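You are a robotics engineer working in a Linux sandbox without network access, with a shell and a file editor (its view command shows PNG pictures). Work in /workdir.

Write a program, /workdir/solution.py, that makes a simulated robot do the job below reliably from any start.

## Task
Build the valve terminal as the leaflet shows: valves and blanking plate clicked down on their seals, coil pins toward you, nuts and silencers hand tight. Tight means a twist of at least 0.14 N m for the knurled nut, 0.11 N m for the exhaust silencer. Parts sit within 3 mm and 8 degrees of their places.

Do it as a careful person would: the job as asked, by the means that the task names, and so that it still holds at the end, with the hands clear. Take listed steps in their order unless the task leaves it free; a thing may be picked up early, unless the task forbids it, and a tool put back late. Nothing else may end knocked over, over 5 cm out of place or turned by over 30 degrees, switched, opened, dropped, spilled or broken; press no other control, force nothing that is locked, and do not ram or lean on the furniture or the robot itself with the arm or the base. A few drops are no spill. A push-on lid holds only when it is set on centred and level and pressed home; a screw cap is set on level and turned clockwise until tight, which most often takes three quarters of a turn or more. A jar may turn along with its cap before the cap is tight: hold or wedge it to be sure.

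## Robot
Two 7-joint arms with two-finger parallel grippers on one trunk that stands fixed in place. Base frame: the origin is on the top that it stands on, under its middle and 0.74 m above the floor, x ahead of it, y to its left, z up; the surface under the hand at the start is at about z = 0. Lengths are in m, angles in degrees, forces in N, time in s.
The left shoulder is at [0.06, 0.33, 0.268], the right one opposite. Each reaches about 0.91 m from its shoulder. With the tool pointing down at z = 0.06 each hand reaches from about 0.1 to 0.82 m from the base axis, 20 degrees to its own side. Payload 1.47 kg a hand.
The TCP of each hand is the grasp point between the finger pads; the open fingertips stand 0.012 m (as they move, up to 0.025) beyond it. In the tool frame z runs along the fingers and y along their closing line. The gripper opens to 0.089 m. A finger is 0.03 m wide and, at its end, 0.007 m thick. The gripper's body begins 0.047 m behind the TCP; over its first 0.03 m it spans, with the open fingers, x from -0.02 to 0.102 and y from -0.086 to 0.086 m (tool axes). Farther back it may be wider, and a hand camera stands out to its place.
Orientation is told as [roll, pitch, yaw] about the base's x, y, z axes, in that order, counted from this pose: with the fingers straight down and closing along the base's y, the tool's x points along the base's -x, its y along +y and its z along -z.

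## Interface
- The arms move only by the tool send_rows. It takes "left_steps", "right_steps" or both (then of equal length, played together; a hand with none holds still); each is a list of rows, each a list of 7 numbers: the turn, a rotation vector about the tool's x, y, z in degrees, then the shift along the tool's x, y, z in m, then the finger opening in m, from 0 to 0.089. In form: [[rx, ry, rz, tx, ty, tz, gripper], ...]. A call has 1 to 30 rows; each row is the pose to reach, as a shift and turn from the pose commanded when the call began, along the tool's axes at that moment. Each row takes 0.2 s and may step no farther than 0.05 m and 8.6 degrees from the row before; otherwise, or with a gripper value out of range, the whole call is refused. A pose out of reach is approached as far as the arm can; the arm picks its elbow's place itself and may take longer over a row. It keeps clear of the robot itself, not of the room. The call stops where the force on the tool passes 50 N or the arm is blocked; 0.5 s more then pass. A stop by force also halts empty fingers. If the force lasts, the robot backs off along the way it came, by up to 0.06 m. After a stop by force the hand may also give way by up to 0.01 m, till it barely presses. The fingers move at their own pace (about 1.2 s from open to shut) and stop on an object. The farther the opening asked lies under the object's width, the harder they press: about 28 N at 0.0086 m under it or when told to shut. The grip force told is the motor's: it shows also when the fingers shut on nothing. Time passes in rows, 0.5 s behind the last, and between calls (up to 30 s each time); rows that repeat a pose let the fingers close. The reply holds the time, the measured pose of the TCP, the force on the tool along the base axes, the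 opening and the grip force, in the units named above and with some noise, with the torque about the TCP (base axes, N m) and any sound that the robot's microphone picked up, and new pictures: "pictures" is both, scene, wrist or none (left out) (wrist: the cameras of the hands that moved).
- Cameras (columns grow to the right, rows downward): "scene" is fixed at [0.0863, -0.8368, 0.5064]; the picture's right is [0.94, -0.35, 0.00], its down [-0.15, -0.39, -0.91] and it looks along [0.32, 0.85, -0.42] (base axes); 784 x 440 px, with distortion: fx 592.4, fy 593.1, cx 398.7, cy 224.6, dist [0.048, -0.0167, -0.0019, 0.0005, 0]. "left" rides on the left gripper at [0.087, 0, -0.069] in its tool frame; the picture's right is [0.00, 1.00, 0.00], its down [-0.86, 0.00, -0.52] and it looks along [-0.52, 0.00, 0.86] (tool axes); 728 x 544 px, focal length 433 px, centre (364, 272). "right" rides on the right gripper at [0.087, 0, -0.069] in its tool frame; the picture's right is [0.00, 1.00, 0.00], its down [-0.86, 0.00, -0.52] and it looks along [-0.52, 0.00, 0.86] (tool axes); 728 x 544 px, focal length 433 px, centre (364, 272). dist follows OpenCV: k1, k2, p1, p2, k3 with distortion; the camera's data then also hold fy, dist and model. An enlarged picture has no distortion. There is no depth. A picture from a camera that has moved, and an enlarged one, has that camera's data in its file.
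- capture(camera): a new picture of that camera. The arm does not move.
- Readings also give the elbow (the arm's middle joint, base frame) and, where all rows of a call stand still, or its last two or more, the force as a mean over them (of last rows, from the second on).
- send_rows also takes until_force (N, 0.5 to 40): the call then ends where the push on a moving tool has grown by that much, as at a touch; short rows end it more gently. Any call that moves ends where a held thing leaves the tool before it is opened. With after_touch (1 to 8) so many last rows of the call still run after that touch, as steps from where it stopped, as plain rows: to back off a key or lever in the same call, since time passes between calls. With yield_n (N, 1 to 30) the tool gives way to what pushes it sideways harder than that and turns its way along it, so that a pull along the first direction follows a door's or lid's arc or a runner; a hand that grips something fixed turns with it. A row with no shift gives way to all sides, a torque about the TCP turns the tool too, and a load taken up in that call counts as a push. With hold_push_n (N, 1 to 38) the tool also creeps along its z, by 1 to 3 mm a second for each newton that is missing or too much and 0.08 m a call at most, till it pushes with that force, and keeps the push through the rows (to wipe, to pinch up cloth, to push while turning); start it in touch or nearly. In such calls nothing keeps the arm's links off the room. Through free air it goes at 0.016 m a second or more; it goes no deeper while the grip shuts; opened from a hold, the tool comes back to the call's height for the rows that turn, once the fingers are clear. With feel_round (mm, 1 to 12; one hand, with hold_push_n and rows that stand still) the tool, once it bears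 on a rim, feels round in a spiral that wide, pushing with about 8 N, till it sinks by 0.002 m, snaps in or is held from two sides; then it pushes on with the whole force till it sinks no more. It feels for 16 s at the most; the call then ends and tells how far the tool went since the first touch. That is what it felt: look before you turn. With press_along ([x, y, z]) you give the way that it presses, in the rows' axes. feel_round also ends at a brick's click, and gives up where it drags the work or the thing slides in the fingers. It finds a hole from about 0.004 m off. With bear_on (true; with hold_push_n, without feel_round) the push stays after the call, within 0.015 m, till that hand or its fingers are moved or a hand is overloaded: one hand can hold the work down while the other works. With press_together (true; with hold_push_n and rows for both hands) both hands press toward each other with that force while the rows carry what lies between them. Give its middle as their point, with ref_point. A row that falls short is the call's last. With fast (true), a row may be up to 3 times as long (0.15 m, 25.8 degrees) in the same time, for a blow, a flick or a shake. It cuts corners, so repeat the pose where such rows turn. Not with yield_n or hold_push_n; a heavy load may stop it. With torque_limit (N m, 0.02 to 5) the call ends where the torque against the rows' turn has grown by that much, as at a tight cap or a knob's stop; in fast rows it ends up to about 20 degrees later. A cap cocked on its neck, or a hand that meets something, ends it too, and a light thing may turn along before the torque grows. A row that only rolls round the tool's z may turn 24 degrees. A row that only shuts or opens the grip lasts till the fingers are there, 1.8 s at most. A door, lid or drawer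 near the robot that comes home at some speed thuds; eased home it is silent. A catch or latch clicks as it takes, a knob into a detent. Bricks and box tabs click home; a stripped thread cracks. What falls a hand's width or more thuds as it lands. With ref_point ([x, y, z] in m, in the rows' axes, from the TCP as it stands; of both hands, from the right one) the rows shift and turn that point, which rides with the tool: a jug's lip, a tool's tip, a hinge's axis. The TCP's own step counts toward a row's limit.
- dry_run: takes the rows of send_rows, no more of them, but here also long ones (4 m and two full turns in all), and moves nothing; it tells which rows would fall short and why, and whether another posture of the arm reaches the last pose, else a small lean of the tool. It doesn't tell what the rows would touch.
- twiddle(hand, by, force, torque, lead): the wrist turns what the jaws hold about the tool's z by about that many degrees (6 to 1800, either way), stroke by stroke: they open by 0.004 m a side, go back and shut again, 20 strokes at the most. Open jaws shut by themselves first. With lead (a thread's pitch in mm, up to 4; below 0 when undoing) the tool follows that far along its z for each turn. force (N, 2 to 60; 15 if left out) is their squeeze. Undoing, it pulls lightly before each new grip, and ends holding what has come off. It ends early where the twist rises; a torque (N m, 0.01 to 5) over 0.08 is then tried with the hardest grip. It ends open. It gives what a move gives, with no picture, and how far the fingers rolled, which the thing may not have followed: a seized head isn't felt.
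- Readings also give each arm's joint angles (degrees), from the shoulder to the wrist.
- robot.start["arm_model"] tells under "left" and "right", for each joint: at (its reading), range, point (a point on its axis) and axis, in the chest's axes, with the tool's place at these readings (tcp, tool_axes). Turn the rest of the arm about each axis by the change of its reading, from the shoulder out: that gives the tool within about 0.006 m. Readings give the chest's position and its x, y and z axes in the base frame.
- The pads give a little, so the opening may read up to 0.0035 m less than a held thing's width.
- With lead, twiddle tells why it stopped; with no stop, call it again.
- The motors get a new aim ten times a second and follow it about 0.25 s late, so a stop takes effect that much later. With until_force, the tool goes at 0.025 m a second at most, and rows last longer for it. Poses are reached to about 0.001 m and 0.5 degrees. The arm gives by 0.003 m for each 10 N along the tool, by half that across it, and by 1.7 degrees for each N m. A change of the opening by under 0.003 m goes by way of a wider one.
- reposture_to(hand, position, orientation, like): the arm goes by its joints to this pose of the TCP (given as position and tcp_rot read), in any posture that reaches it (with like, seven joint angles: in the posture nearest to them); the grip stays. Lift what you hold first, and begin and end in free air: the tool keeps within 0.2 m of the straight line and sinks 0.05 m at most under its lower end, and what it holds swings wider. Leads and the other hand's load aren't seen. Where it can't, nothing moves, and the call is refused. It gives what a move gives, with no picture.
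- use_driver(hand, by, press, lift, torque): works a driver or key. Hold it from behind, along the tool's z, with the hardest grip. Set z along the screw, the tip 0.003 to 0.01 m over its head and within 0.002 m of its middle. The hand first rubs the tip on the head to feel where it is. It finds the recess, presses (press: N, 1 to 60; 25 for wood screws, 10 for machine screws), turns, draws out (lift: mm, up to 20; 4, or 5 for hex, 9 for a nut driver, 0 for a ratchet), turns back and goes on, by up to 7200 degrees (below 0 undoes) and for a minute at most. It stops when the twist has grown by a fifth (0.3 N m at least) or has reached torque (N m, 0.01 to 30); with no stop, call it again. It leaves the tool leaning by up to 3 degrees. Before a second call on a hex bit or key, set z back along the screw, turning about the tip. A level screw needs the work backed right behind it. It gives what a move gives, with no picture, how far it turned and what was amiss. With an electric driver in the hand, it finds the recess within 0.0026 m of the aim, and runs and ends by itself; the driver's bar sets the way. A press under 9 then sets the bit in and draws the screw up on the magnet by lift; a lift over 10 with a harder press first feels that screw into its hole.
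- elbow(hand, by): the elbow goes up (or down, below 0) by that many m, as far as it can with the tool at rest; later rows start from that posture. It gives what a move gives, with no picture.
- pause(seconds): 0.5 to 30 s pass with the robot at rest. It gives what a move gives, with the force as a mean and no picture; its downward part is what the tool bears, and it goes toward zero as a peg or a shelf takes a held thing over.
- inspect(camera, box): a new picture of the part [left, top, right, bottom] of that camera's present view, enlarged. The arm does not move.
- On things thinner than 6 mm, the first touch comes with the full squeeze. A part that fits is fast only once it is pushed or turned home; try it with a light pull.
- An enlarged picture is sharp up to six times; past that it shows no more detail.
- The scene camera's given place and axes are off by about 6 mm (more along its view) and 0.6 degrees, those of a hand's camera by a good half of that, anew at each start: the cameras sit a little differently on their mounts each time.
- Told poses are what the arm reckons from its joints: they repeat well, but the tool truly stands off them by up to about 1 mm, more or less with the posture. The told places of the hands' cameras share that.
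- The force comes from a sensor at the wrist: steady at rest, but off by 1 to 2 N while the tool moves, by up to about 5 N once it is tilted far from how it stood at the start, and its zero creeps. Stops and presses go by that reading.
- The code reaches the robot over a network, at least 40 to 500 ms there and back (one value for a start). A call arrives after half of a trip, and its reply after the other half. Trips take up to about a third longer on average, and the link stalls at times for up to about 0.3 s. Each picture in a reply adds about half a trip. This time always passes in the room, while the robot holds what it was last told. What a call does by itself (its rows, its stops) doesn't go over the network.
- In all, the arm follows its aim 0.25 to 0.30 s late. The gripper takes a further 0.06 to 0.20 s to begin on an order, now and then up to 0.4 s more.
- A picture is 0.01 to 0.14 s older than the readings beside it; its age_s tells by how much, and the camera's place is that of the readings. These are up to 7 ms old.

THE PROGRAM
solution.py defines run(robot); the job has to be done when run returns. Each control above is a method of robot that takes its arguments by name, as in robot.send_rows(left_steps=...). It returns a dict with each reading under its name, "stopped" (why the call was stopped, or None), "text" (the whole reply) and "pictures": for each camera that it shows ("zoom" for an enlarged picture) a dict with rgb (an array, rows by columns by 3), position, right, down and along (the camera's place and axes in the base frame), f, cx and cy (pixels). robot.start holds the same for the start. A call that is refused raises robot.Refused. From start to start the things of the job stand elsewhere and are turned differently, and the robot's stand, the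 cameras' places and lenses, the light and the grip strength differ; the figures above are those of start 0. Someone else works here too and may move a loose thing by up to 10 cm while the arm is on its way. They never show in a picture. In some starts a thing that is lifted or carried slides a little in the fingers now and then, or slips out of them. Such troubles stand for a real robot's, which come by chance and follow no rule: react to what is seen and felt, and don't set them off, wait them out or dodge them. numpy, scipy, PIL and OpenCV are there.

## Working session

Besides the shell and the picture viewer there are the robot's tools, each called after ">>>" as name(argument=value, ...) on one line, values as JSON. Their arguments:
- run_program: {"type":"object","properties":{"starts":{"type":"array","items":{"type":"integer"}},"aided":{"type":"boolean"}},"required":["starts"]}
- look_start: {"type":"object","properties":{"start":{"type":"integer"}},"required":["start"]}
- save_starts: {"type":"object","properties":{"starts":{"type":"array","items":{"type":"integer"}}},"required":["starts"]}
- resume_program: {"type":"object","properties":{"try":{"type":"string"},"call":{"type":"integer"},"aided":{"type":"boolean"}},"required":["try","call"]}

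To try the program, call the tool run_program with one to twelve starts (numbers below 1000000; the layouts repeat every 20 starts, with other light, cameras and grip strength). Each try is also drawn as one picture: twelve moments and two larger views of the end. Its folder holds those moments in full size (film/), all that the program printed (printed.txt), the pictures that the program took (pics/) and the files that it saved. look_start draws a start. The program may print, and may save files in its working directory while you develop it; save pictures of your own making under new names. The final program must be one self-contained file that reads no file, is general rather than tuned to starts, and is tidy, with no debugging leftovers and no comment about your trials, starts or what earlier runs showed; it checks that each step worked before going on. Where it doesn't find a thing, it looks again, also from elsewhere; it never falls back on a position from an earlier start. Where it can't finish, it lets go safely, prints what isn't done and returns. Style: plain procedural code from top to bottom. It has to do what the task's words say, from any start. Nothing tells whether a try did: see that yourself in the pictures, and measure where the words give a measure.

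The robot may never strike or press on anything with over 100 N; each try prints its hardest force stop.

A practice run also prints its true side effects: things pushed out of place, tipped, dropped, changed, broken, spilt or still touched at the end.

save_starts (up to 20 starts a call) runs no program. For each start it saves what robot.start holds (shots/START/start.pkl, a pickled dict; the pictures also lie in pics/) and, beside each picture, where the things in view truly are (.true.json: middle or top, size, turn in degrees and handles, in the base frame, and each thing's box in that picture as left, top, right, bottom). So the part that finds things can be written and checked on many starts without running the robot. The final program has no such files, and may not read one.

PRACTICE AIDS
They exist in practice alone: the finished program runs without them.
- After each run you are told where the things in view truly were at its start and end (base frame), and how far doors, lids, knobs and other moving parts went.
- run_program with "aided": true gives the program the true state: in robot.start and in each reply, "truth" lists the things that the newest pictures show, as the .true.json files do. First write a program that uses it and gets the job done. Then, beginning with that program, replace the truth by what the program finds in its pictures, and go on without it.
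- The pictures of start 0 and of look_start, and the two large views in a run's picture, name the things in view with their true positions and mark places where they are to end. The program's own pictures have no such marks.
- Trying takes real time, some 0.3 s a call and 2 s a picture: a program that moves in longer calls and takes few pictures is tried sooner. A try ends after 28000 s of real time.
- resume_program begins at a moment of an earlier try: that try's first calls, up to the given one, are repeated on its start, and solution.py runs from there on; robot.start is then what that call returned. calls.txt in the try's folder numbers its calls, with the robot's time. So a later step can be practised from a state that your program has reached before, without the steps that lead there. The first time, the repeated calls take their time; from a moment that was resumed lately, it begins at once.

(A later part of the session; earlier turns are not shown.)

```bash
cd /workdir && cat src/e_move.py src/g_plan.py; cat my/sub.py my/build.py
```

```text
# ---------------------------------------------------------------- moving the arms

SIDE = {"left": 1, "right": -1}
SHOULDER = {"left": shift(60, 330), "right": shift(60, -330)}
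DOWN = np.diag([-1.0, 1.0, -1.0, 1.0])
CAMERA = shift(86.6, 0, -69.8) @ turn(y=-31.15) @ turn(z=90)
WIDE = 89.0
HEADROOM = 80.0
REST_JOINTS = [-60, -5, 0, 114, 0, 71, 0]
# The room round each arm's column and shoulder that the robot keeps its hands out of.
ARM_ROOM = np.vstack([circle(75 if z < 200 else 100, z, 60, y) for z in range(0, 520, 10) for y in (-330, 330)])


def tool_pose(cell, hand):
    pose = shift(*np.multiply(cell["reading"][hand + "_position"], 1000))
    pose[:3, :3] = Rotation.from_euler("xyz", cell["reading"][hand + "_tcp_rot"], degrees=True).as_matrix()
    return pose @ DOWN


def opening(cell, hand):
    return 1000 * cell["reading"][hand + "_gripper_width"]


def bearing(hand, pose):
    x, y = pose[:2, 3] - SHOULDER[hand][:2, 3]
    return np.degrees(np.arctan2(y, x))


def wrist_roll(hand, pose):
    """How far the tool is turned about the upright from the middle of the wrist's range."""
    flat = pose @ DOWN
    return wrap(np.degrees(np.arctan2(flat[1, 0] - flat[0, 1], flat[0, 0] + flat[1, 1])) - bearing(hand, pose) - 180)


def line(hand, start, end, step=45.0, swing=8.0):
    """Poses on the straight way to the end, turning the way round that the wrist can follow."""
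    yaw0, yaw1 = (wrist_roll(hand, pose) + bearing(hand, pose) + 180 for pose in (start, end))
    tilt0, tilt1 = rotation_vector(start @ DOWN @ turn(z=-yaw0)), rotation_vector(end @ DOWN @ turn(z=-yaw1))
    way = end[:3, 3] - start[:3, 3]
    count = int(max(np.linalg.norm(way) / step, (abs(yaw1 - yaw0) + 1.5 * np.linalg.norm(tilt1 - tilt0)) / swing)) + 1
    return [shift(*(start[:3, 3] + t * way)) @ turn(*(tilt0 + t * (tilt1 - tilt0)))
            @ turn(z=yaw0 + t * (yaw1 - yaw0)) @ DOWN for t in np.arange(1, count + 1) / count]


def rows_for(cell, hand, poses):
    back, last, rows = inverse(cell["aim"][hand]), np.zeros(3), []
    for pose in poses:
        short = rotation_vector(back @ pose)
        long = short - 360 * unit(short)
        last = short if np.linalg.norm(short - last) <= np.linalg.norm(long - last) else long
        rows.append([float(x) for x in (*last, *(back @ pose)[:3, 3] / 1000, cell["grip"][hand] / 1000)])
    return {hand + "_steps": rows}


def command(cell, control, **arguments):
    """Use one of the robot's controls and keep its readings. Tells whether the robot took the call."""
    try:
        cell["reading"] = getattr(cell["robot"], control)(**arguments)
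    except cell["robot"].Refused as refusal:  #dbg except cell["robot"].Refused:
        note("REFUSED", control, refusal)  #dbg
        return False
    return True


def send(cell, hand, poses, **options):
    """Lead the tool through these poses. Tells whether it came to the last one without a stop."""
    for i in range(0, len(poses), 30):
        if not command(cell, "send_rows", **rows_for(cell, hand, poses[i:i + 30]), **options):
            return False
        cell["aim"][hand], reached = poses[i:i + 30][-1], tool_pose(cell, hand)
        trace(cell, hand, options)  #dbg
        astray = np.linalg.norm((reached - cell["aim"][hand])[:3, 3]) > 8 or angle_between(reached, cell["aim"][hand]) > 4
        if cell["reading"]["stopped"] or astray:
            cell["aim"][hand] = reached
            return False
    return True


def glide(cell, hand, pose, step=20.0, **options):
    return send(cell, hand, line(hand, cell["aim"][hand], pose, step), **options)


def set_grip(cell, hand, width):
    rows = 2 + int(abs(width - opening(cell, hand)) / 14)
    cell["grip"][hand] = float(np.clip(width, 0, WIDE))
    send(cell, hand, [cell["aim"][hand]] * rows)


def clearance(cloud, pose, boxes):
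    """The least distance, up to 15 mm, between the points and the boxes that ride with the pose."""
    local = pose[:3, :3].T @ (cloud - pose[:3, 3]).T
    for axis in range(3):
        local = local[:, (local[axis] > boxes[:, axis].min() - 15) & (local[axis] < boxes[:, axis].max() + 15)]
    beyond = np.maximum(boxes[:, :, :1] - local, local - boxes[:, :, 1:])
    return (np.linalg.norm(np.maximum(beyond, 0), axis=1) + np.minimum(beyond.max(1), 0)).min(initial=15.0)


def lowest(pose, boxes):
    return pose[2, 3] + (boxes * pose[2, :3, None]).min(2).sum(1).min()


def known_things(cell, without=None):
    return cell["fixed"] + [(SHAPES[part["kind"]], part["pose"]) for part in cell["parts"] if part is not without]


def obstacles(cell, without=None):
    skins = [apply(pose, shape["skin"]) for shape, pose in known_things(cell, without)]
    return np.vstack([cell["clutter"], ARM_ROOM] + skins)


def detours(hand, start, end):
    """Lists of stops between two poses: none, one on an arc round the shoulder, or one over the middle of the bench."""
    way = [start] + line(hand, start, end, 10, 5)
    halfway, radii = way[len(way) // 2], [apart(pose, SHOULDER[hand]) for pose in way]
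    arc = SHOULDER[hand] @ turn(z=(bearing(hand, start) + bearing(hand, end)) / 2) @ shift(360)
    choices = [[], [shift(*(arc - halfway)[:2, 3]) @ halfway], [shift(330 - halfway[0, 3]) @ halfway]]
    return choices[1:] if min(radii) < min(radii[0], radii[-1], 280) - 15 else choices


def route(hand, start, end, cloud, boxes):
    """The corners of a way up, across and down that keeps clear of the obstacles."""
    best = np.inf, None
    for lift in (0, 20, 40, 70, 120, 200):
        one, other = (shift(z=max(0, HEADROOM + lift - lowest(pose, boxes))) @ pose for pose in (start, end))
        for detour in detours(hand, one, other):
            stops, cost = [start, one, *detour, other, end], lift / 4 + 10 * len(detour)
            for pose in (pose for a, b in zip(stops, stops[1:]) for pose in line(hand, a, b, 25, 15)):
                if cost < best[0] and lowest(pose, boxes) > HEADROOM - 15:
                    cost += max(0, 12 - clearance(cloud, pose, boxes)) ** 3 / 10
            best = min(best, (cost, stops), key=first)
    return best[1]


def travel(cell, hand, end, load=None):
    """Bring the tool to this pose through free air; the load is the part that it holds."""
    boxes = gripper_boxes(max(cell["grip"][hand], opening(cell, hand)))
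    if load:
        boxes = with_load(boxes, load["kind"], load["held"])
    stops = route(hand, cell["aim"][hand], end, obstacles(cell, load), boxes)
    legs = [line(hand, a, b, 45, 14) + [b] for a, b in zip(stops, stops[1:]) if not np.allclose(a, b)]
    send(cell, hand, sum(legs, []) + [end], fast=True)
    miss = np.linalg.norm((tool_pose(cell, hand) - end)[:3, 3])
    if miss > 3:
        cell["aim"][hand] = tool_pose(cell, hand)
    return not cell["reading"]["stopped"] and (miss <= 3 or miss < 20 and glide(cell, hand, end))


def with_load(boxes, kind, held):
    corners = apply(held, SHAPES[kind]["corners"])
    return np.vstack([boxes, [np.c_[corners.min(0), corners.max(0)]]])


def in_reach(cell, hand, stops):
    stops = [cell["aim"][hand]] + stops
    poses = [pose for a, b in zip(stops, stops[1:]) if not np.allclose(a, b) for pose in line(hand, a, b, 250, 60)]
    try:
        text = cell["robot"].dry_run(**rows_for(cell, hand, poses[:30]))["text"]
    except cell["robot"].Refused as refusal:  #dbg except cell["robot"].Refused:
        note("dry run refused", refusal)  #dbg
        return False
    if "fall short" in text: note("dry", text[:260].replace("\n", " "))  #dbg
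    return "fall short" not in text


def rest_pose(hand):
    return SHOULDER[hand] @ turn(z=60 * SIDE[hand]) @ shift(450, 0, 280) @ turn(z=180) @ DOWN


def twisted(cell, hand):
    joints = cell["reading"][hand + "_joint angles"]
    return abs(joints[0]) > 140 or abs(joints[2]) > 100 or abs(joints[4]) > 70


def parked(cell, hand):
    return apart(cell["aim"][hand], rest_pose(hand)) < 20


def park(cell, hand):
    """Put the arm out to its side, with its elbow up."""
    pose = rest_pose(hand)
    if not parked(cell, hand):
        travel(cell, hand, pose)
    if np.abs(np.subtract(cell["reading"][hand + "_joint angles"], REST_JOINTS)).max() > 35:
        command(cell, "reposture_to", hand=hand, position=list(pose[:3, 3] / 1000), orientation=[0, 0, heading(pose)],
                like=REST_JOINTS)
        cell["aim"][hand] = tool_pose(cell, hand)


def unwind(cell, hand):
    """Turn the wrist away from the nearer end of its range."""
    way = SIDE[hand] * np.sign(cell["reading"][hand + "_joint angles"][6])
    send(cell, hand, [cell["aim"][hand] @ turn(z=way * angle) for angle in (15, 30, 45, 60)])


def give_way(cell, hand):
    """Clear the bench for this hand."""
    other = "right" if hand == "left" else "left"
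    if not parked(cell, other):
        park(cell, other)


def look(cell, hand):
    picture = cell["robot"].capture(camera=hand)["pictures"][hand]
    told = shift(*np.multiply(picture["position"], 1000))
    told[:3, :3] = Rotation.from_matrix(np.transpose([picture[axis] for axis in ("right", "down", "along")])).as_matrix()
    rgb = np.asarray(picture["rgb"], np.uint8)
    view = {"rgb": rgb, "bytes": rgb.tobytes(), "told": told, "pose": told @ cell["mount"][hand], "f": picture["f"],
            "centre": np.array([picture["cx"], picture["cy"]]) - 0.5, "tint": cell["tint"][hand],
            "open": np.ones(rgb.shape[:2], bool)}
    view["fingers"] = finger_shape(opening(cell, hand)), told @ inverse(CAMERA)
    view["open"] = ~outline_mask(view, [view["fingers"]], 3)
    keep(cell, hand, view)  #dbg
    return view


# ---------------------------------------------------------------- choosing a grasp

ENDS, FLANKS, FACES = [turn(z=90), turn(z=270)], [turn(), turn(z=180)], [turn(x=90), turn(x=-90)]
ALL_ROUND = [turn(z=angle) for angle in range(0, 360, 20)]
# Point between the pads, turns of the hand about the part, width, how far the tips pass the point, drawback.
HOLDS = {
    "seal": [((0, 0, 2.2), ENDS, 48, 5.5, 0), ((0, 0, 2.2), ENDS, 48, 1.4, 3), ((0, 0, 2.2), FLANKS, 30, 1.2, 6)],
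    "blank": [((0, 0, 9), ENDS, 50, 6, 0), ((0, 0, 9), FLANKS, 30, 6, 4)],
    "valve": [((0, 0, 18), ENDS, 50, 13, 0), ((0, 0, 18), ENDS, 50, 4, 2), ((0, 0, 18), FLANKS, 30, 10, 4),
              ((9, 0, 48), ALL_ROUND, 10, 11, 10)],
    "coil": [((0, 0, 13), FLANKS, 28, 7, 0), ((0, 0, 15), FLANKS, 28, 0, 3), ((-3, 0, 21), ENDS, 36, 2.5, 8),
             ((0, 0, 13.3), FACES, 26.7, 7, 0)],
    "nut": [((0, 0, 5.5), ALL_ROUND, 18.6, 4, 0), ((0, 0, 5.5), ALL_ROUND, 18.6, 2.5, 2)],
    "silencer": [((0, 0, 40), ALL_ROUND, 19.6, 6, 0)],
}
# Heights above the seat at which a part is let go where the fingers have no room further down: it slides the rest.
SLIDES = {"seal": (4.5,), "coil": (0, 23)}
PLAY = 10.0
# The drawbacks of putting a part down to take it anew, and of just moving it into the open to look at it again.
REGRASP, ROUGH = 16.0, 55.0


def grasps(kind, pose):
    """The ways to hold a part that lies so: the tool's pose in the part's frame, the width and a drawback."""
    for point, turns, width, depth, drawback in HOLDS[kind]:
        tips = gripper_boxes(width)[:2]
        for about, pitch in itertools.product(turns, range(-180, 180, 15)):
            facing = shift(*point) @ about @ turn(y=pitch)
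            tilt = lean(pose @ facing)
            for aside in (0, -9, 9) if tilt < 76 and abs((pose @ facing)[2, 1]) < 0.35 else ():
                take = pose @ facing @ DOWN @ shift(aside, 0, depth - tip_reach(width))
                sunk = max(0, 0.7 - lowest(take, tips))
                if sunk < 0.1 + 5 * np.sin(np.radians(tilt)):
                    yield inverse(pose) @ shift(z=sunk) @ take, width, drawback + tilt / 8 + abs(aside) / 3 + sunk


def rough_grasps(kind, pose):
    """Grasps from straight above for a part that lies anyhow: it settles between the pads."""
    middle = middle_of(kind, pose)
    for angle, depth, aside in itertools.product(range(0, 360, 15), (min(7, middle[2] - 1), 0, -6), (0, -9, 9)):
        facing = shift(*middle) @ turn(z=angle) @ DOWN @ shift(aside)
        skin = apply(inverse(facing) @ pose, SHAPES[kind]["skin"])
        across, caught = (skin[(np.abs(skin[:, 0]) < 16) & (skin[:, 2] < depth + more), 1] for more in (2, -2))
        if len(caught):
            width = np.ptp(across)
            take = facing @ shift(0, across.min() + width / 2, depth - tip_reach(width))
            unsure = 40 * (1 - np.abs((inverse(pose) @ take)[:3, 1]).max()) + 3 * (width - np.ptp(caught))
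            yield inverse(pose) @ take, width, unsure + width / 8 - depth / 2 + abs(aside) / 3


def strain(hand, pose):
    """How awkward a pose is for the arm."""
    wrist = pose @ shift(z=-247)
    reach, squeeze = apart(wrist, SHOULDER[hand]), 220 - min(apart(wrist, shoulder) for shoulder in SHOULDER.values())
    return (max(0, abs(wrist_roll(hand, pose)) - 110) ** 2 / 300 + max(0, 290 - reach) ** 2 / 900
            + max(0, reach - 580) ** 2 / 300 + max(0, squeeze) ** 2 / 40)


def crowding(cloud, poses, width, opened):
    """A drawback that grows as the hand, open or shut on the part, comes near the obstacles at these poses."""
    boxes = np.vstack([gripper_boxes(width)[:2], gripper_boxes(opened)])
    tips = lowest(poses[0], boxes[:2])
    cloud = cloud[cloud[:, 2] > tips - 0.5]
    room = np.inf if lowest(poses[0], boxes[4:]) > 2 and tips > -2 else -np.inf
    for pose in poses:
        if room > -1:
            room = min(room, clearance(cloud, pose, boxes))
    return max(0, 5 - room) ** 2 if room > -1 else np.inf


def stand_off(pose, width):
    """The pose from which the hand looks at a part before it goes in: back along the fingers."""
    back = pose @ shift(z=-70)
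    return shift(z=max(0, HEADROOM - lowest(back, gripper_boxes(width))) * (lean(pose @ DOWN) < 20)) @ back


def free_spots(cell, hand, part):
    """A few places on the bench, well apart and with room for the hand, where a part can be put down."""
    spots = apply(cell["manifold"], list(itertools.product(range(-150, 101, 25), range(-325, 401, 25), [0])))
    room, _ = cKDTree(obstacles(cell, part)[:, :2]).query(spots[:, :2])
    reach = np.linalg.norm(spots - SHOULDER[hand][:3, 3], axis=1)
    costs = np.maximum(0, 80 - room) ** 2 / 3 + np.linalg.norm(spots - part["pose"][:3, 3], axis=1) / 4 + abs(reach - 420)
    chosen = []
    for spot in spots[np.argsort(costs)][:60]:
        if all(np.linalg.norm(spot - other) > 70 for other in chosen):
            chosen.append(spot)
    return [shift(*spot) for spot in chosen[:4]]


def releases(part, grasp):
    """How the part could be let go on the bench so that it comes to rest upright, or a step nearer to that.

    Gives a drawback, its pose in the fingers and its pose at rest: it may tip the last bit by itself.
    """
    kind, corners = part["kind"], SHAPES[part["kind"]]["edges"][:, :3]
    halfway = {"coil": [(0, 90)], "blank": [(90, 0), (-90, 0)], "valve": [(0, -90), (90, 0), (-90, 0)],
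               "nut": [90 * grasp[:2, 1], -90 * grasp[:2, 1]]}.get(kind, [])
    balance = OVER[kind][:3, 3] / 2 if kind in OVER else CORES[kind].mean(0)
    for tilt, short in itertools.product([(0, 0)] + halfway * int(lean(part["pose"]) > 60), (0, -15, 15, -30, 30)):
        rest = resting(kind, tilt)
        axis = (rest @ grasp)[:3, 1]
        held, further = (turn(*(angle * axis)) @ rest for angle in (short, short + 12 * np.sign(short)))
        heights = [apply(pose, balance)[2] - apply(pose, corners)[:, 2].min() for pose in (held, further)]
        same = any(tilt) and rest[2, :3] @ part["pose"][2, :3] > 0.9
        if abs(axis[2]) < 0.1 and heights[1] >= heights[0] and lean(held @ grasp @ DOWN) < 76 and not same:
            pivot = corners[apply(held, corners)[:, 2].argmin()]
            held = shift(*(apply(rest, pivot) - apply(held, pivot))) @ held
            yield REGRASP + lean(rest) / 6 + lean(held @ grasp @ DOWN) / 12 + abs(short) / 8, held, rest


def goals(cloud, part, plan, seat, spots):
    """Where this grasp can bring the part, with the drawback of each: to its seat or to a free spot."""
    kind, hand, grasp, width = part["kind"], plan["hand"], plan["grasp"], plan["width"]
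    found = []
    if mountable(part, grasp):
        angles = range(0, 360, SYMMETRY[kind]) if SYMMETRY[kind] > 1 else [105 - wrist_roll(hand, seat @ grasp)]
        for angle, short in itertools.product(angles, SLIDES.get(kind, (0,))):
            goal = seat @ turn(z=angle)
            cost = short / 15 + crowding(cloud, [shift(z=short) @ goal @ grasp], width, width + 7) / 20
            found.append((cost, {"goal": goal, "rest": goal, "short": short, "direct": True}))
    for (cost, held, rest), spot in itertools.product(releases(part, grasp), spots):
        for roll in (0,) if lean(held @ grasp @ DOWN) < 20 else range(-120, 121, 60):
            at = spot @ turn(z=roll - wrist_roll(hand, spot @ held @ grasp))
            leave = at @ held @ grasp
            found.append((cost + crowding(cloud, [leave, leave @ shift(z=-65)], width, width + 30),
                          {"goal": at @ held, "rest": at @ rest, "short": 0, "direct": False}))
    roll = wrist_roll(hand, part["pose"] @ grasp)
    return sorted(((cost + strain(hand, end["goal"] @ grasp) + abs(roll - wrist_roll(hand, end["goal"] @ grasp)) / 300, end)
                   for cost, end in found if cost < np.inf), key=first)


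def mountable(part, grasp):
    """Whether the part can go on its seat in this grasp. Off a nut's middle, the fingers would sweep over the next one."""
    unfit = part["kind"] == "valve" and grasp[2, 3] > 50 or part["kind"] == "nut" and apart(grasp, np.eye(4)) > 1
    return lean(part["pose"]) < 5 and lean(grasp @ DOWN) < 1 and not unfit


def same_take(a, b):
    return np.linalg.norm((a - b)[:3, 3]) < 12 and abs(a[:3, 1] @ b[:3, 1]) > 0.93 and a[:3, 2] @ b[:3, 2] > 0.98


def plans(cell, part, seat, failed):
    """The ways to take the part, each with its goals, the best first. A rough grasp has no goals."""
    kind, pose, cloud = part["kind"], part["pose"], obstacles(cell, part)
    spots = {hand: free_spots(cell, hand, part) for hand in SIDE}
    holds = [(*hold, anyhow) for hold in grasps(kind, pose) for anyhow in (False, True)]
    holds += [(*hold, True) for hold in rough_grasps(kind, pose)]
    drafts = []
    for hand, (grasp, width, drawback, anyhow) in itertools.product(SIDE, holds):
        cost = drawback + ROUGH * anyhow + strain(hand, pose @ grasp) + parked(cell, hand)
        cost += 3 * sum(same_take(pose @ grasp, take) for take in failed) ** 3
        least = cost + REGRASP * (not anyhow and not mountable(part, grasp))
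        plan = {"hand": hand, "grasp": grasp, "width": width, "rough": anyhow, "direct": False}
        drafts.append((least, len(drafts), cost, plan, None))
    heapq.heapify(drafts)
    while drafts and drafts[0][0] < 200:
        _, number, cost, plan, ends = heapq.heappop(drafts)
        if ends is not None:
            yield dict(plan, cost=cost), [end for _, end in ends]  #dbg yield plan, [end for _, end in ends]
            continue
        width, take, ends = plan["width"], pose @ plan["grasp"], []
        cost += crowding(cloud, [take, take @ shift(z=-30), stand_off(take, width + PLAY)], width, width + PLAY)
        if cost < np.inf and clearance(SHAPES[kind]["skin"], plan["grasp"], gripper_boxes(width + 3)) > -0.5:
            if not plan["rough"]:
                ends = goals(cloud, part, plan, seat, spots[plan["hand"]])
                cost += ends[0][0] if ends else np.inf
            heapq.heappush(drafts, (cost, number, cost, plan, ends))


def choose_plan(cell, part, seat, failed):
    """The best plan that the arm can follow, or None."""
    cloud, refused = obstacles(cell, part), []
    for plan, ends in itertools.islice(plans(cell, part, seat, failed), 150):
        hand, take, boxes = plan["hand"], part["pose"] @ plan["grasp"], gripper_boxes(plan["width"] + PLAY)
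        if any(hand == other and angle_between(take, pose) < 10 and apart(take, pose) < 6 for other, pose in refused):
            continue
        give_way(cell, hand)
        above = stand_off(take, plan["width"] + PLAY)
        for end in ends[:1] * 2 + [end for end in ends[1:4] if end["direct"] == ends[0]["direct"]] or [{}] * 2:
            way = route(hand, cell["aim"][hand], above, cloud, boxes) + [take]
            if end:
                leave = end["goal"] @ plan["grasp"]
                way += route(hand, above, shift(z=70) @ leave, cloud, boxes) + [leave]
            if in_reach(cell, hand, way):
                note("plan", hand, "rough" if plan["rough"] else "direct" if end["direct"] else "put down", plan["cost"], "w", plan["width"], part["pose"], take @ DOWN, *([leave @ DOWN, end["goal"], end["short"]] if end else []))  #dbg
                return {**plan, **end}
            park(cell, hand)
        refused.append((hand, take))
    return None
def sub(f,a,b,n=1):
    f='/workdir/src/'+f+'.py'
    s=open(f).read(); assert s.count(a)>=1,(f,a); open(f,'w').write(s.replace(a,b) if n==0 else s.replace(a,b,n))
#!/usr/bin/env python3
# build.py            -> development build
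# build.py cpNN.pkl   -> development build that resumes from a checkpoint
# build.py final      -> clean build
import sys,glob,re,pickle
s=''.join(open(f).read().rstrip('\n')+'\n\n\n' for f in sorted(glob.glob('/workdir/src/[a-z]_*.py'))).rstrip('\n')+'\n'
a=sys.argv[1] if len(sys.argv)>1 else ''
if a=='final':
    out=[]
    for l in s.split('\n'):
        if '#dbg' in l:
            alt=l.split('#dbg')[1].strip()
            if alt: out.append(re.match(' *',l).group()+alt)
        else: out.append(l)
    s='\n'.join(out)
else:
    s+=open('/workdir/my/dbg.py').read()
    for a in sys.argv[1:]:
        if a.endswith('.py'): s+='\n'+open(a).read()
        else: b=open(a,'rb').read();s+='RESUME = %r\n'%b;print('call',pickle.loads(b)[2])
compile(s,'solution.py','exec')
open('/workdir/solution.py','w').write(s);print(len(s.split('\n')),'lines')
```

```bash
cd /workdir && cat src/f_stock.py; cat my/n.sh my/dbg.py; ls runs | tail -20
```

```text
# ---------------------------------------------------------------- knowing what lies where

KIT = {("seal", "orange"): 5, ("valve", "yellow"): 1, ("valve", "green"): 1, ("valve", "red"): 1, ("valve", "blue"): 1,
       ("coil", "black"): 4, ("silencer", "brown"): 2, ("blank", "grey"): 1, ("nut", "grey"): 4}
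PASS_MARK = {"seal": 0.35, "valve": 0.25, "coil": 0.36, "silencer": 0.3, "blank": 0.27, "nut": 0.32}


def viewpoint(cell, x, y, z, yaw=180, pitch=0):
    return cell["manifold"] @ shift(x, y, z) @ turn(y=pitch) @ turn(z=yaw) @ DOWN


def look_from(cell, hand, poses):
    give_way(cell, hand)
    views = []
    for pose in poses:
        cell["grip"][hand] = WIDE
        if not travel(cell, hand, pose):
            park(cell, hand)
            travel(cell, hand, pose)
        views.append(look(cell, hand))
    return views


def three_sides(cell, place, height):
    """A hand, and poses for it that show a place from three sides."""
    above = shift(*place[:2], height)
    hand = min(SIDE, key=lambda hand: abs(apart(above, SHOULDER[hand]) - 400) + 130 * parked(cell, hand))
    cloud, boxes, poses = obstacles(cell), gripper_boxes(WIDE), []
    for roll in (-120, 0, 120) if wrist_roll(hand, cell["aim"][hand]) < 0 else (120, 0, -120):
        for inward in np.linspace(0, 1, 11):
            pose = shift(*inward * (cell["manifold"] - above)[:2, 3]) @ above
            pose = pose @ turn(z=bearing(hand, pose) + 180 + roll) @ DOWN @ shift(25)
            if clearance(cloud, pose, boxes) > 14 and 220 < apart(pose, SHOULDER[hand]) < 620:
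                break
        poses.append(pose)
    return hand, poses


def look_round(cell, place, height):
    return look_from(cell, *three_sides(cell, place, height))


def bench_area(cell):
    return np.array([0, cell["manifold"][1, 3] - 460]), (760, 950)


def survey(cell):
    """Find the manifold, true up both cameras on it and map the bench. Tells whether that worked."""
    for hand in SIDE:
        unwind(cell, hand)
    for x, y in itertools.product((360, 440, 280), (80, -80, 240)):
        cell["manifold"] = find_manifold(*look_from(cell, "left", [shift(x, y, 310) @ turn(z=180) @ DOWN]))
        if cell["manifold"] is not None:
            break
    else:
        return False
    everything, measured = [], []
    for hand, side in SIDE.items():
        for rise in (0, 25, 50):
            views = look_from(cell, hand, [shift(z=rise) @ pose for pose in (
                viewpoint(cell, 60, 230 * side, 310, pitch=-25), viewpoint(cell, -30, 230 * side, 300),
                shift(270, 60 * side, 280) @ turn(z=180) @ DOWN, viewpoint(cell, 0, 110 * side, 240, 180 + 90 * side),
                viewpoint(cell, 10, 0, 230, pitch=-10), viewpoint(cell, 0, -60 * side, 170, 180 - 90 * side))])
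            fit = fit_mount(views, cell["manifold"])
            if fit:
                break
        else:
            return False
        cell["mount"][hand], cell["manifold"] = fit
        cell["tint"][hand] = bench_tint(views, cell["manifold"])
        everything += [dict(view, pose=view["told"] @ fit[0], tint=cell["tint"][hand]) for view in views]
        measured.append([*fit[1][:2, 3], heading(fit[1])])
        note("mount", hand, fit[0][:3, 3], rotation_vector(fit[0]), measured[-1])  #dbg
    x, y, angle = np.mean(measured, axis=0)
    cell["manifold"] = shift(x, y) @ turn(z=angle)
    cell["fixed"] += [(SHAPES[name], cell["manifold"]) for name in ("manifold", "room")]
    leaflet = find_leaflet(everything, cell["manifold"])
    if leaflet is not None:
        cell["fixed"].append((SHAPES["leaflet"], leaflet))
    for kind, colour in KIT:
        for pose in newcomers(cell, everything, kind, colour, [resting(kind, z=RACK * (kind == "seal"))]):
            remember(cell, kind, colour, pose)
        if kind == "seal" and len(cell["parts"]) > 1:
            places = sorted((part["pose"][:2, 3] for part in cell["parts"]), key=lambda place: place[1])
            along = places[-1] - places[0]
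            cell["fixed"].append((SHAPES["rack"], shift(*(places[0] + along / 2))
                                  @ turn(z=np.degrees(np.arctan2(-along[0], along[1])))))
    cell["clutter"] = find_clutter(everything, bench_area(cell), known_things(cell))
    parts = [(SHAPES[part["kind"]], part["pose"]) for part in cell["parts"]]
    without_parts = [dict(view, open=view["open"] & ~outline_mask(view, parts, 6)) for view in everything]
    cell["backdrop"] = {(kind, colour): without_parts for kind, colour in KIT if not lacking(cell, kind, colour)}
    return True


def lacking(cell, kind, colour):
    """How many parts of this sort have no known place."""
    return KIT[kind, colour] - sum((part["kind"], part["colour"]) == (kind, colour) for part in cell["parts"])


def loose_parts(cell, kind, colour):
    return [part for part in cell["parts"] if (part["kind"], part["colour"], part["mounted"]) == (kind, colour, False)]


def remember(cell, kind, colour, pose):
    cell["parts"].append({"kind": kind, "colour": colour, "pose": pose, "mounted": False})
    cell["clutter"] = cell["clutter"][gap_to(SHAPES[kind], pose, cell["clutter"]) > 20]


def forget(cell, part, *places):
    """Note that the part is missing: it is to be sought round these places and where it last lay."""
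    cell["parts"] = [other for other in cell["parts"] if other is not part]
    cell["missing"].append((part["kind"], part["colour"], [*places, part["pose"][:3, 3]]))


def stands_out(cell, views, kind, colour, points):
    """Whether the views show more of the part's colour at these points than the bench has without its parts."""
    backdrop = cell["backdrop"].get((kind, colour), [])
    return colour_share(views, colour, points) > 1.3 * colour_share(backdrop, colour, points)


def newcomers(cell, views, kind, colour, rests):
    """The poses of those parts of one sort in the views whose places aren't known."""
    found = find_parts(views, kind, colour, bench_area(cell), rests, known_things(cell))
    for score, pose in found[:lacking(cell, kind, colour) + 1]: note("found" if score > PASS_MARK[kind] else "rejected", kind, colour, score, pose, stands_out(cell, views, kind, colour, core_of(kind, pose)))  #dbg
    poses = [pose for score, pose in found
             if score > PASS_MARK[kind] * (1 if stands_out(cell, views, kind, colour, core_of(kind, pose)) else 1.4)]
    return poses[:lacking(cell, kind, colour)]


def recheck(cell, views, part, share):
    """Measure a loose part anew if the views show this share of it, or forget it if it is gone."""
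    kind, middle = part["kind"], middle_of(part["kind"], part["pose"])
    views = [view for view in best_views(views, middle, BLOB_SIZE[kind], known_things(cell, part))
             if pixels_per_mm(view, middle) > 1.1]
    if not views or in_sight(views[0], project(views[0], apply(part["pose"], SHAPES[kind]["skin"]))).mean() < share:
        return
    others = nearby(known_things(cell, part), middle)
    _, pose = sweep(views, SHAPES[kind], part["pose"], lattice(8, 1), 1.0, others)
    score, pose = settle(views, kind, part["colour"], pose, others)
    if score < 0.5:
        fresh, turned = fit_part(views, kind, part["colour"], middle, [pose], others)
        score, pose = (fresh, twin(kind, turned, pose)) if fresh > 1.15 * score else (score, pose)
    note("   again" if score > PASS_MARK[kind] else "lost", kind, part["colour"], score, pose)  #dbg
    if score > PASS_MARK[kind]:
        part["pose"] = pose
    else:
        forget(cell, part)


def take_stock(cell, views, wanted=None):
    """Bring the places of the loose parts up to date; that of the wanted one even if it is partly hidden."""
    for part in cell["parts"]:
        if not part["mounted"]:
            recheck(cell, views, part, 0.45 if part is wanted else 0.8)


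def same_sort(cell, kind, colour):
    return [(SHAPES[kind], part["pose"]) for part in cell["parts"] if (part["kind"], part["colour"]) == (kind, colour)]


def patches(cell, views, kind, colour, middle, reach, top, others):
    """Places round the middle, up to this height, where the part's colour shows apart from the other things."""
    walls = [(shape, pose) for shape, pose in cell["fixed"] if shape["corners"][:, 2].max() > 100]
    places = blobs(views, kind, colour, range(4, top, 8), (middle[:2] - reach, (2 * reach, 2 * reach)), others)
    return [place for place in places[:40] if not nearby(others + walls, place, 3)]


def suspects(cell, views, kind, colour, middle, reach):
    """Patches of the part's colour that nothing known accounts for. Grey and black tell only on the bare bench."""
    top, others = (115, same_sort(cell, kind, colour)) if colour in HUES else (30, known_things(cell))
    return [place for place in patches(cell, views, kind, colour, middle, reach, top, others)
            if stands_out(cell, views, kind, colour, place + lattice(6, 3))]


def picture_terminal(cell):
    """Keep views of the terminal as it stands: a grey or black part that falls on it shows only as a change."""
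    hand, poses = three_sides(cell, apply(cell["manifold"], (-20, 0, 0)), 250)
    cell["before"] = hand, poses, look_from(cell, hand, poses)
    take_stock(cell, cell["before"][2])


def changes(cell, kind, colour):
    """Places on and round the terminal where the part's colour has newly appeared."""
    hand, poses, earlier = cell["before"]
    views = look_from(cell, hand, poses)
    for view, old in zip(views, earlier):
        view[colour] = colour_mask(view, colour) & changed(view, old)
    places = patches(cell, views, kind, colour, cell["manifold"][:3, 3], 250, 115, same_sort(cell, kind, colour))
    return [place for place in places if place[2] < 45 or nearby(known_things(cell), place, 30)]


def examine(cell, kind, colour, place, from_afar):
    """Look closely at a place, and note the part that lies there, however it lies."""
    views = look_round(cell, place, 170)
    take_stock(cell, views)
    others = known_things(cell)
    if len(best_views(views, place, BLOB_SIZE[kind], others)) < 2:
        views += from_afar
    if colour in HUES or not nearby(others, place, 25):
        near = suspects(cell, views, kind, colour, place, 80)
        place = next((spot for spot in near if np.linalg.norm((spot - place)[:2]) < 40), place)
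    score, pose = fit_part(views, kind, colour, place, all_rests(kind), others)
    note("examined", kind, place, score, pose, truth_near(cell, kind, place))  #dbg
    if score < 0.45 or nearby(others, place, 45):
        fresh, askew = fit_askew(views, kind, colour, place, others)
        note("askew", fresh, askew)  #dbg
        score, pose = (fresh, twin(kind, askew, np.eye(4))) if fresh > 1.12 * score else (score, pose)
    if score > PASS_MARK[kind]:
        remember(cell, kind, colour, pose)


def leads(cell, kind, colour, stations):
    """Places where a missing part may lie, each with the views of it: plain sightings first, then the doubtful ones."""
    doubtful = []
    for number, station in enumerate(stations):
        views = look_round(cell, station, 240)
        take_stock(cell, views)
        yield from ((middle_of(kind, pose), views) for pose in newcomers(cell, views, kind, colour, all_rests(kind)))
        spots = [(spot, views) for spot in suspects(cell, views, kind, colour, station, 250)]
        note("suspects", [spot for spot, _ in spots[:4]])  #dbg
        doubtful += spots[:2]
        if colour in HUES:
            yield from spots[:1]
        elif number == 0 and cell["before"]:
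            spots = changes(cell, kind, colour); note("changes", spots[:5])  #dbg
            yield from ((spot, views) for spot in spots[:2])  #dbg yield from ((spot, views) for spot in changes(cell, kind, colour)[:2])
    yield from doubtful


def search(cell, kind, colour, stations):
    """Look round these places, one after the other, until a missing part of this sort shows."""
    missing, tried = lacking(cell, kind, colour), []
    for spot, views in leads(cell, kind, colour, stations) if missing else ():
        if all(np.linalg.norm(spot - other) > 20 for other in tried):
            tried.append(spot)
            examine(cell, kind, colour, spot, views)
            if lacking(cell, kind, colour) < missing:
                return


def search_everywhere(cell, kind, colour):
    search(cell, kind, colour, apply(cell["manifold"], [
        (0, 0, 0), (-130, 100, 0), (70, 100, 0), (70, 320, 0), (-110, 320, 0),
        (-130, -100, 0), (70, -100, 0), (70, -290, 0), (-110, -290, 0)]))
n () 
{ 
    awk -v a=$2 -v b=$3 '{k=substr($1,2)+0} k>=a&&k<=b' runs/$1/notes.txt | grep -v -E "   again |rejected" | cut -c1-${4:-190}
}


# ---- development helpers
import pickle, time, os, sys
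CALLS = [0]; CAP = [5000]
RESUME = None
def fmt(x):
    if isinstance(x, np.ndarray) and x.shape == (4, 4):
        return "<%.1f %.1f %.1f y%.0f%s>" % (*x[:3, 3], heading(x), " l%.0f" % lean(x) if lean(x) > 1 else "")
    if isinstance(x, (np.ndarray, list, tuple)):
        return "[" + " ".join(fmt(v) for v in x) + "]"
    if isinstance(x, (float, np.floating)):
        return "%.2f" % x if abs(x) < 1 else "%.1f" % x
    return str(x)
def note(*a):
    with open("notes.txt", "a") as f: print("#%d" % CALLS[0], *[fmt(x) for x in a], file=f)
def extra(r):
    return [l for l in r["text"].split("\n") if l.strip() and not l.startswith(("left_", "right_", "chest", "time_s", "left joints", "right joints")) and "stops so far" not in l]
def trace(cell, hand, options):
    r = cell["reading"]
    with open("trace.txt", "a") as f:
        print(CALLS[0], r["time_s"], hand, fmt(tool_pose(cell, hand) @ DOWN), fmt((tool_pose(cell, hand) - cell["aim"][hand])[:3, 3]), "w", fmt(opening(cell, hand)), r[hand + "_gripper_force"], "F", fmt(r[hand + "_contact_force"]), "J", [round(j) for j in r[hand + "_joint angles"]], options, extra(r), file=f)
    e = [l for l in extra(r) if not ("until_force" in options and "as much as was asked" in l)]
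    if e: note("   >", " | ".join(e)[:300])
def keep(cell, hand, view):
    pickle.dump(dict({k: v for k, v in view.items() if k in ("told", "pose", "f", "centre", "tint")}, hand=hand, tool=view["fingers"][1], width=opening(cell, hand), cell=plain(cell)), open("v%03d.pkl" % CALLS[0], "wb"))
def plain(cell):
    c = {k: v for k, v in cell.items() if k not in ("robot", "reading", "parts", "fixed", "backdrop", "before")}
    c["clutter"] = c["clutter"].astype(np.float16)
    c["parts"] = [{k: v for k, v in p.items() if k != "seen in"} for p in cell["parts"]]
    c["fixed"] = [([k for k in SHAPES if SHAPES[k] is s][0], p) for s, p in cell["fixed"]]
    return c
NAMES = {'seal': 'seal plate', 'valve': 'switching valve', 'blank': 'blanking plate', 'coil': 'solenoid coil', 'nut': 'knurled nut', 'silencer': 'exhaust silencer'}
def truth_gap(cell, kind, pose):
    T = cell["reading"].get("truth") or []
    T = T["things"] if isinstance(T, dict) else T
    c = apply(pose, [-3 * (kind == "coil"), 0, 0])
    g = [np.r_[np.array(t["centre"][:2]), t["foot_top_z"][0]] * 1000 - c for t in T if t["name"] == NAMES[kind] and "foot_top_z" in t]
    g = [x for x in g if np.linalg.norm(x) < 25]
    return "truth" + fmt(min(g, key=np.linalg.norm)) if g else ""
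def truth_near(cell, kind, place):
    T = LAST[0].get("truth") or []
    T = T["things"] if isinstance(T, dict) else T
    T = [t for t in T if t["name"] == NAMES[kind] and np.linalg.norm(np.array(t["centre"]) * 1000 - place) < 60]
    t = min(T, key=lambda t: np.linalg.norm(np.array(t["centre"]) * 1000 - place), default=None)
    return "TRUE %s y%s t%s" % ([round(x * 1000) for x in t["centre"]], t.get("yaw", -90) + 90, t.get("tilt")) if t else ""
LAST = [{}]
def checkpoint(cell, left):
    note("=====", 20 - len(left), left[0][0], left[0][1], "t", cell["reading"]["time_s"], "real %.0f" % (time.time() - T0))
    pickle.dump((plain(cell), len(left), CALLS[0]), open("cp%02d.pkl" % (20 - len(left)), "wb"))
class Counted:
    def __init__(self, robot): self.r = robot; self.Refused = robot.Refused
    def __getattr__(self, name):
        def call(**k):
            CALLS[0] += 1
            if time.time() - T0 > CAP[0]: note("FAILED", "time cap"); raise RuntimeError("development time cap")
            r = getattr(self.r, name)(**k)
            if name == "capture": LAST[0] = r
            return r
        return call
def resume(cell, left):
    global T0
    T0 = time.time()
    cell["robot"] = Counted(cell["robot"])
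    if RESUME is None:
        return left, False
    c, n, CALLS[0] = pickle.loads(RESUME)
    c["fixed"] = [(SHAPES[k], p) for k, p in c["fixed"]]; c["clutter"] = c["clutter"].astype(float)
    cell.update(c)
    cell["reading"] = cell["robot"].pause(seconds=0.5)
    return left[-n:], True
027_start66
027_start74
027_start78
028_start60
028_start62
028_start64
028_start65
028_start66
028_start67
028_start69
028_start72
029_start59
029_start63
029_start68
029_start70
029_start71
029_start73
029_start76
029_start77
030_start71
```

```bash
cd /workdir && . my/n.sh; n 029_start68 670 720 260; grep -n "" runs/029_start68/calls.txt | sed -n 685,700p | cut -c1-300
```

```text
#674    > stopped in row 9 (right hand): the torque grew by the amount asked; the commanded pose is now the measured one
#676 twiddle 4 5.6 [fingers rolled: 11.0 strokes: 2 stopped: the twist at the wrist rose to the torque asked for] 29.2 <389.8 142.2 77.7 y-55> <389.6 142.2 77.2 y-81>
#680 marks 0.78 [0.07 -0.81 0.40]
#680 sits 0.80 1.0 [0.29 0.81 0.11] [0.23 -0.29 0.00] 
#680 ===== 19 silencer brown t 1618.8 real 2882
#683 plan left put down 20.1 w 19.6 <183.1 -202.1 -0.0 y-0> <182.2 -197.2 58.5 y100 l15> <460.4 245.4 58.5 y169 l15> <465.3 244.5 0.0 y69> 0
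#686 close look True True [0.55 -0.47 0.00] 0.00 
#689 held 0.96 1.0 change [-0.04 -0.08 -0.00] [-0.01 -0.05 -0.00] [0.55]
#692    > left hand out of reach, approached as far as the arm can: row 1 (row 1: the arm would meet the other arm; short by 0.004 m and 0.0 degrees)
#693    > left hand out of reach, approached as far as the arm can: row 7 (row 7: the arm would meet the other arm; short by 0.004 m and 0.0 degrees)
#694    > heard: thud
#702    > left hand out of reach, approached as far as the arm can: row 3 (row 3: the arm would meet the other arm; short by 0.002 m and 8.0 degrees)
#703    > left hand out of reach, approached as far as the arm can: row 1 (row 1: the arm would meet the other arm; short by 0.002 m and 8.0 degrees)
#707 found silencer brown 0.50 <137.4 -189.7 10.5 y-175 l91> True
#712    > left hand out of reach, approached as far as the arm can: row 2 (row 2: the arm would meet the other arm; short by 0.003 m and 10.0 degrees)
#717 examined silencer [102.5 -192.3 12.0] 0.48 <137.5 -189.6 10.5 y-175 l91> 
#718 dry left hand would fall short: row 8, 11, 12, 13, 14, 15, 16 (row 8: the arm would meet the robot's body; short by 0.012 m and 0.0 degrees; another posture of the arm reaches the last pose)
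#720 dry left hand would fall short: row 6, 7, 8, 9, 10, 11, 12 (row 6: the arm would meet the robot's body; short by 0.023 m and 2.0 degrees; another posture of the arm reaches the last pose)
685:685 1635.4 s send_rows
686:686 1635.8 s capture
687:687 1640.1 s send_rows
688:688 1642.2 s send_rows
689:689 1642.7 s capture
690:690 1646.5 s send_rows
691:691 1648.4 s send_rows
692:692 1649.7 s send_rows
693:693 1652.9 s send_rows
694:694 1654.6 s send_rows
695:695 1656.0 s send_rows
696:696 1658.0 s send_rows
697:697 1659.6 s send_rows
698:698 1663.2 s send_rows
699:699 1663.6 s capture
700:700 1667.4 s send_rows
```

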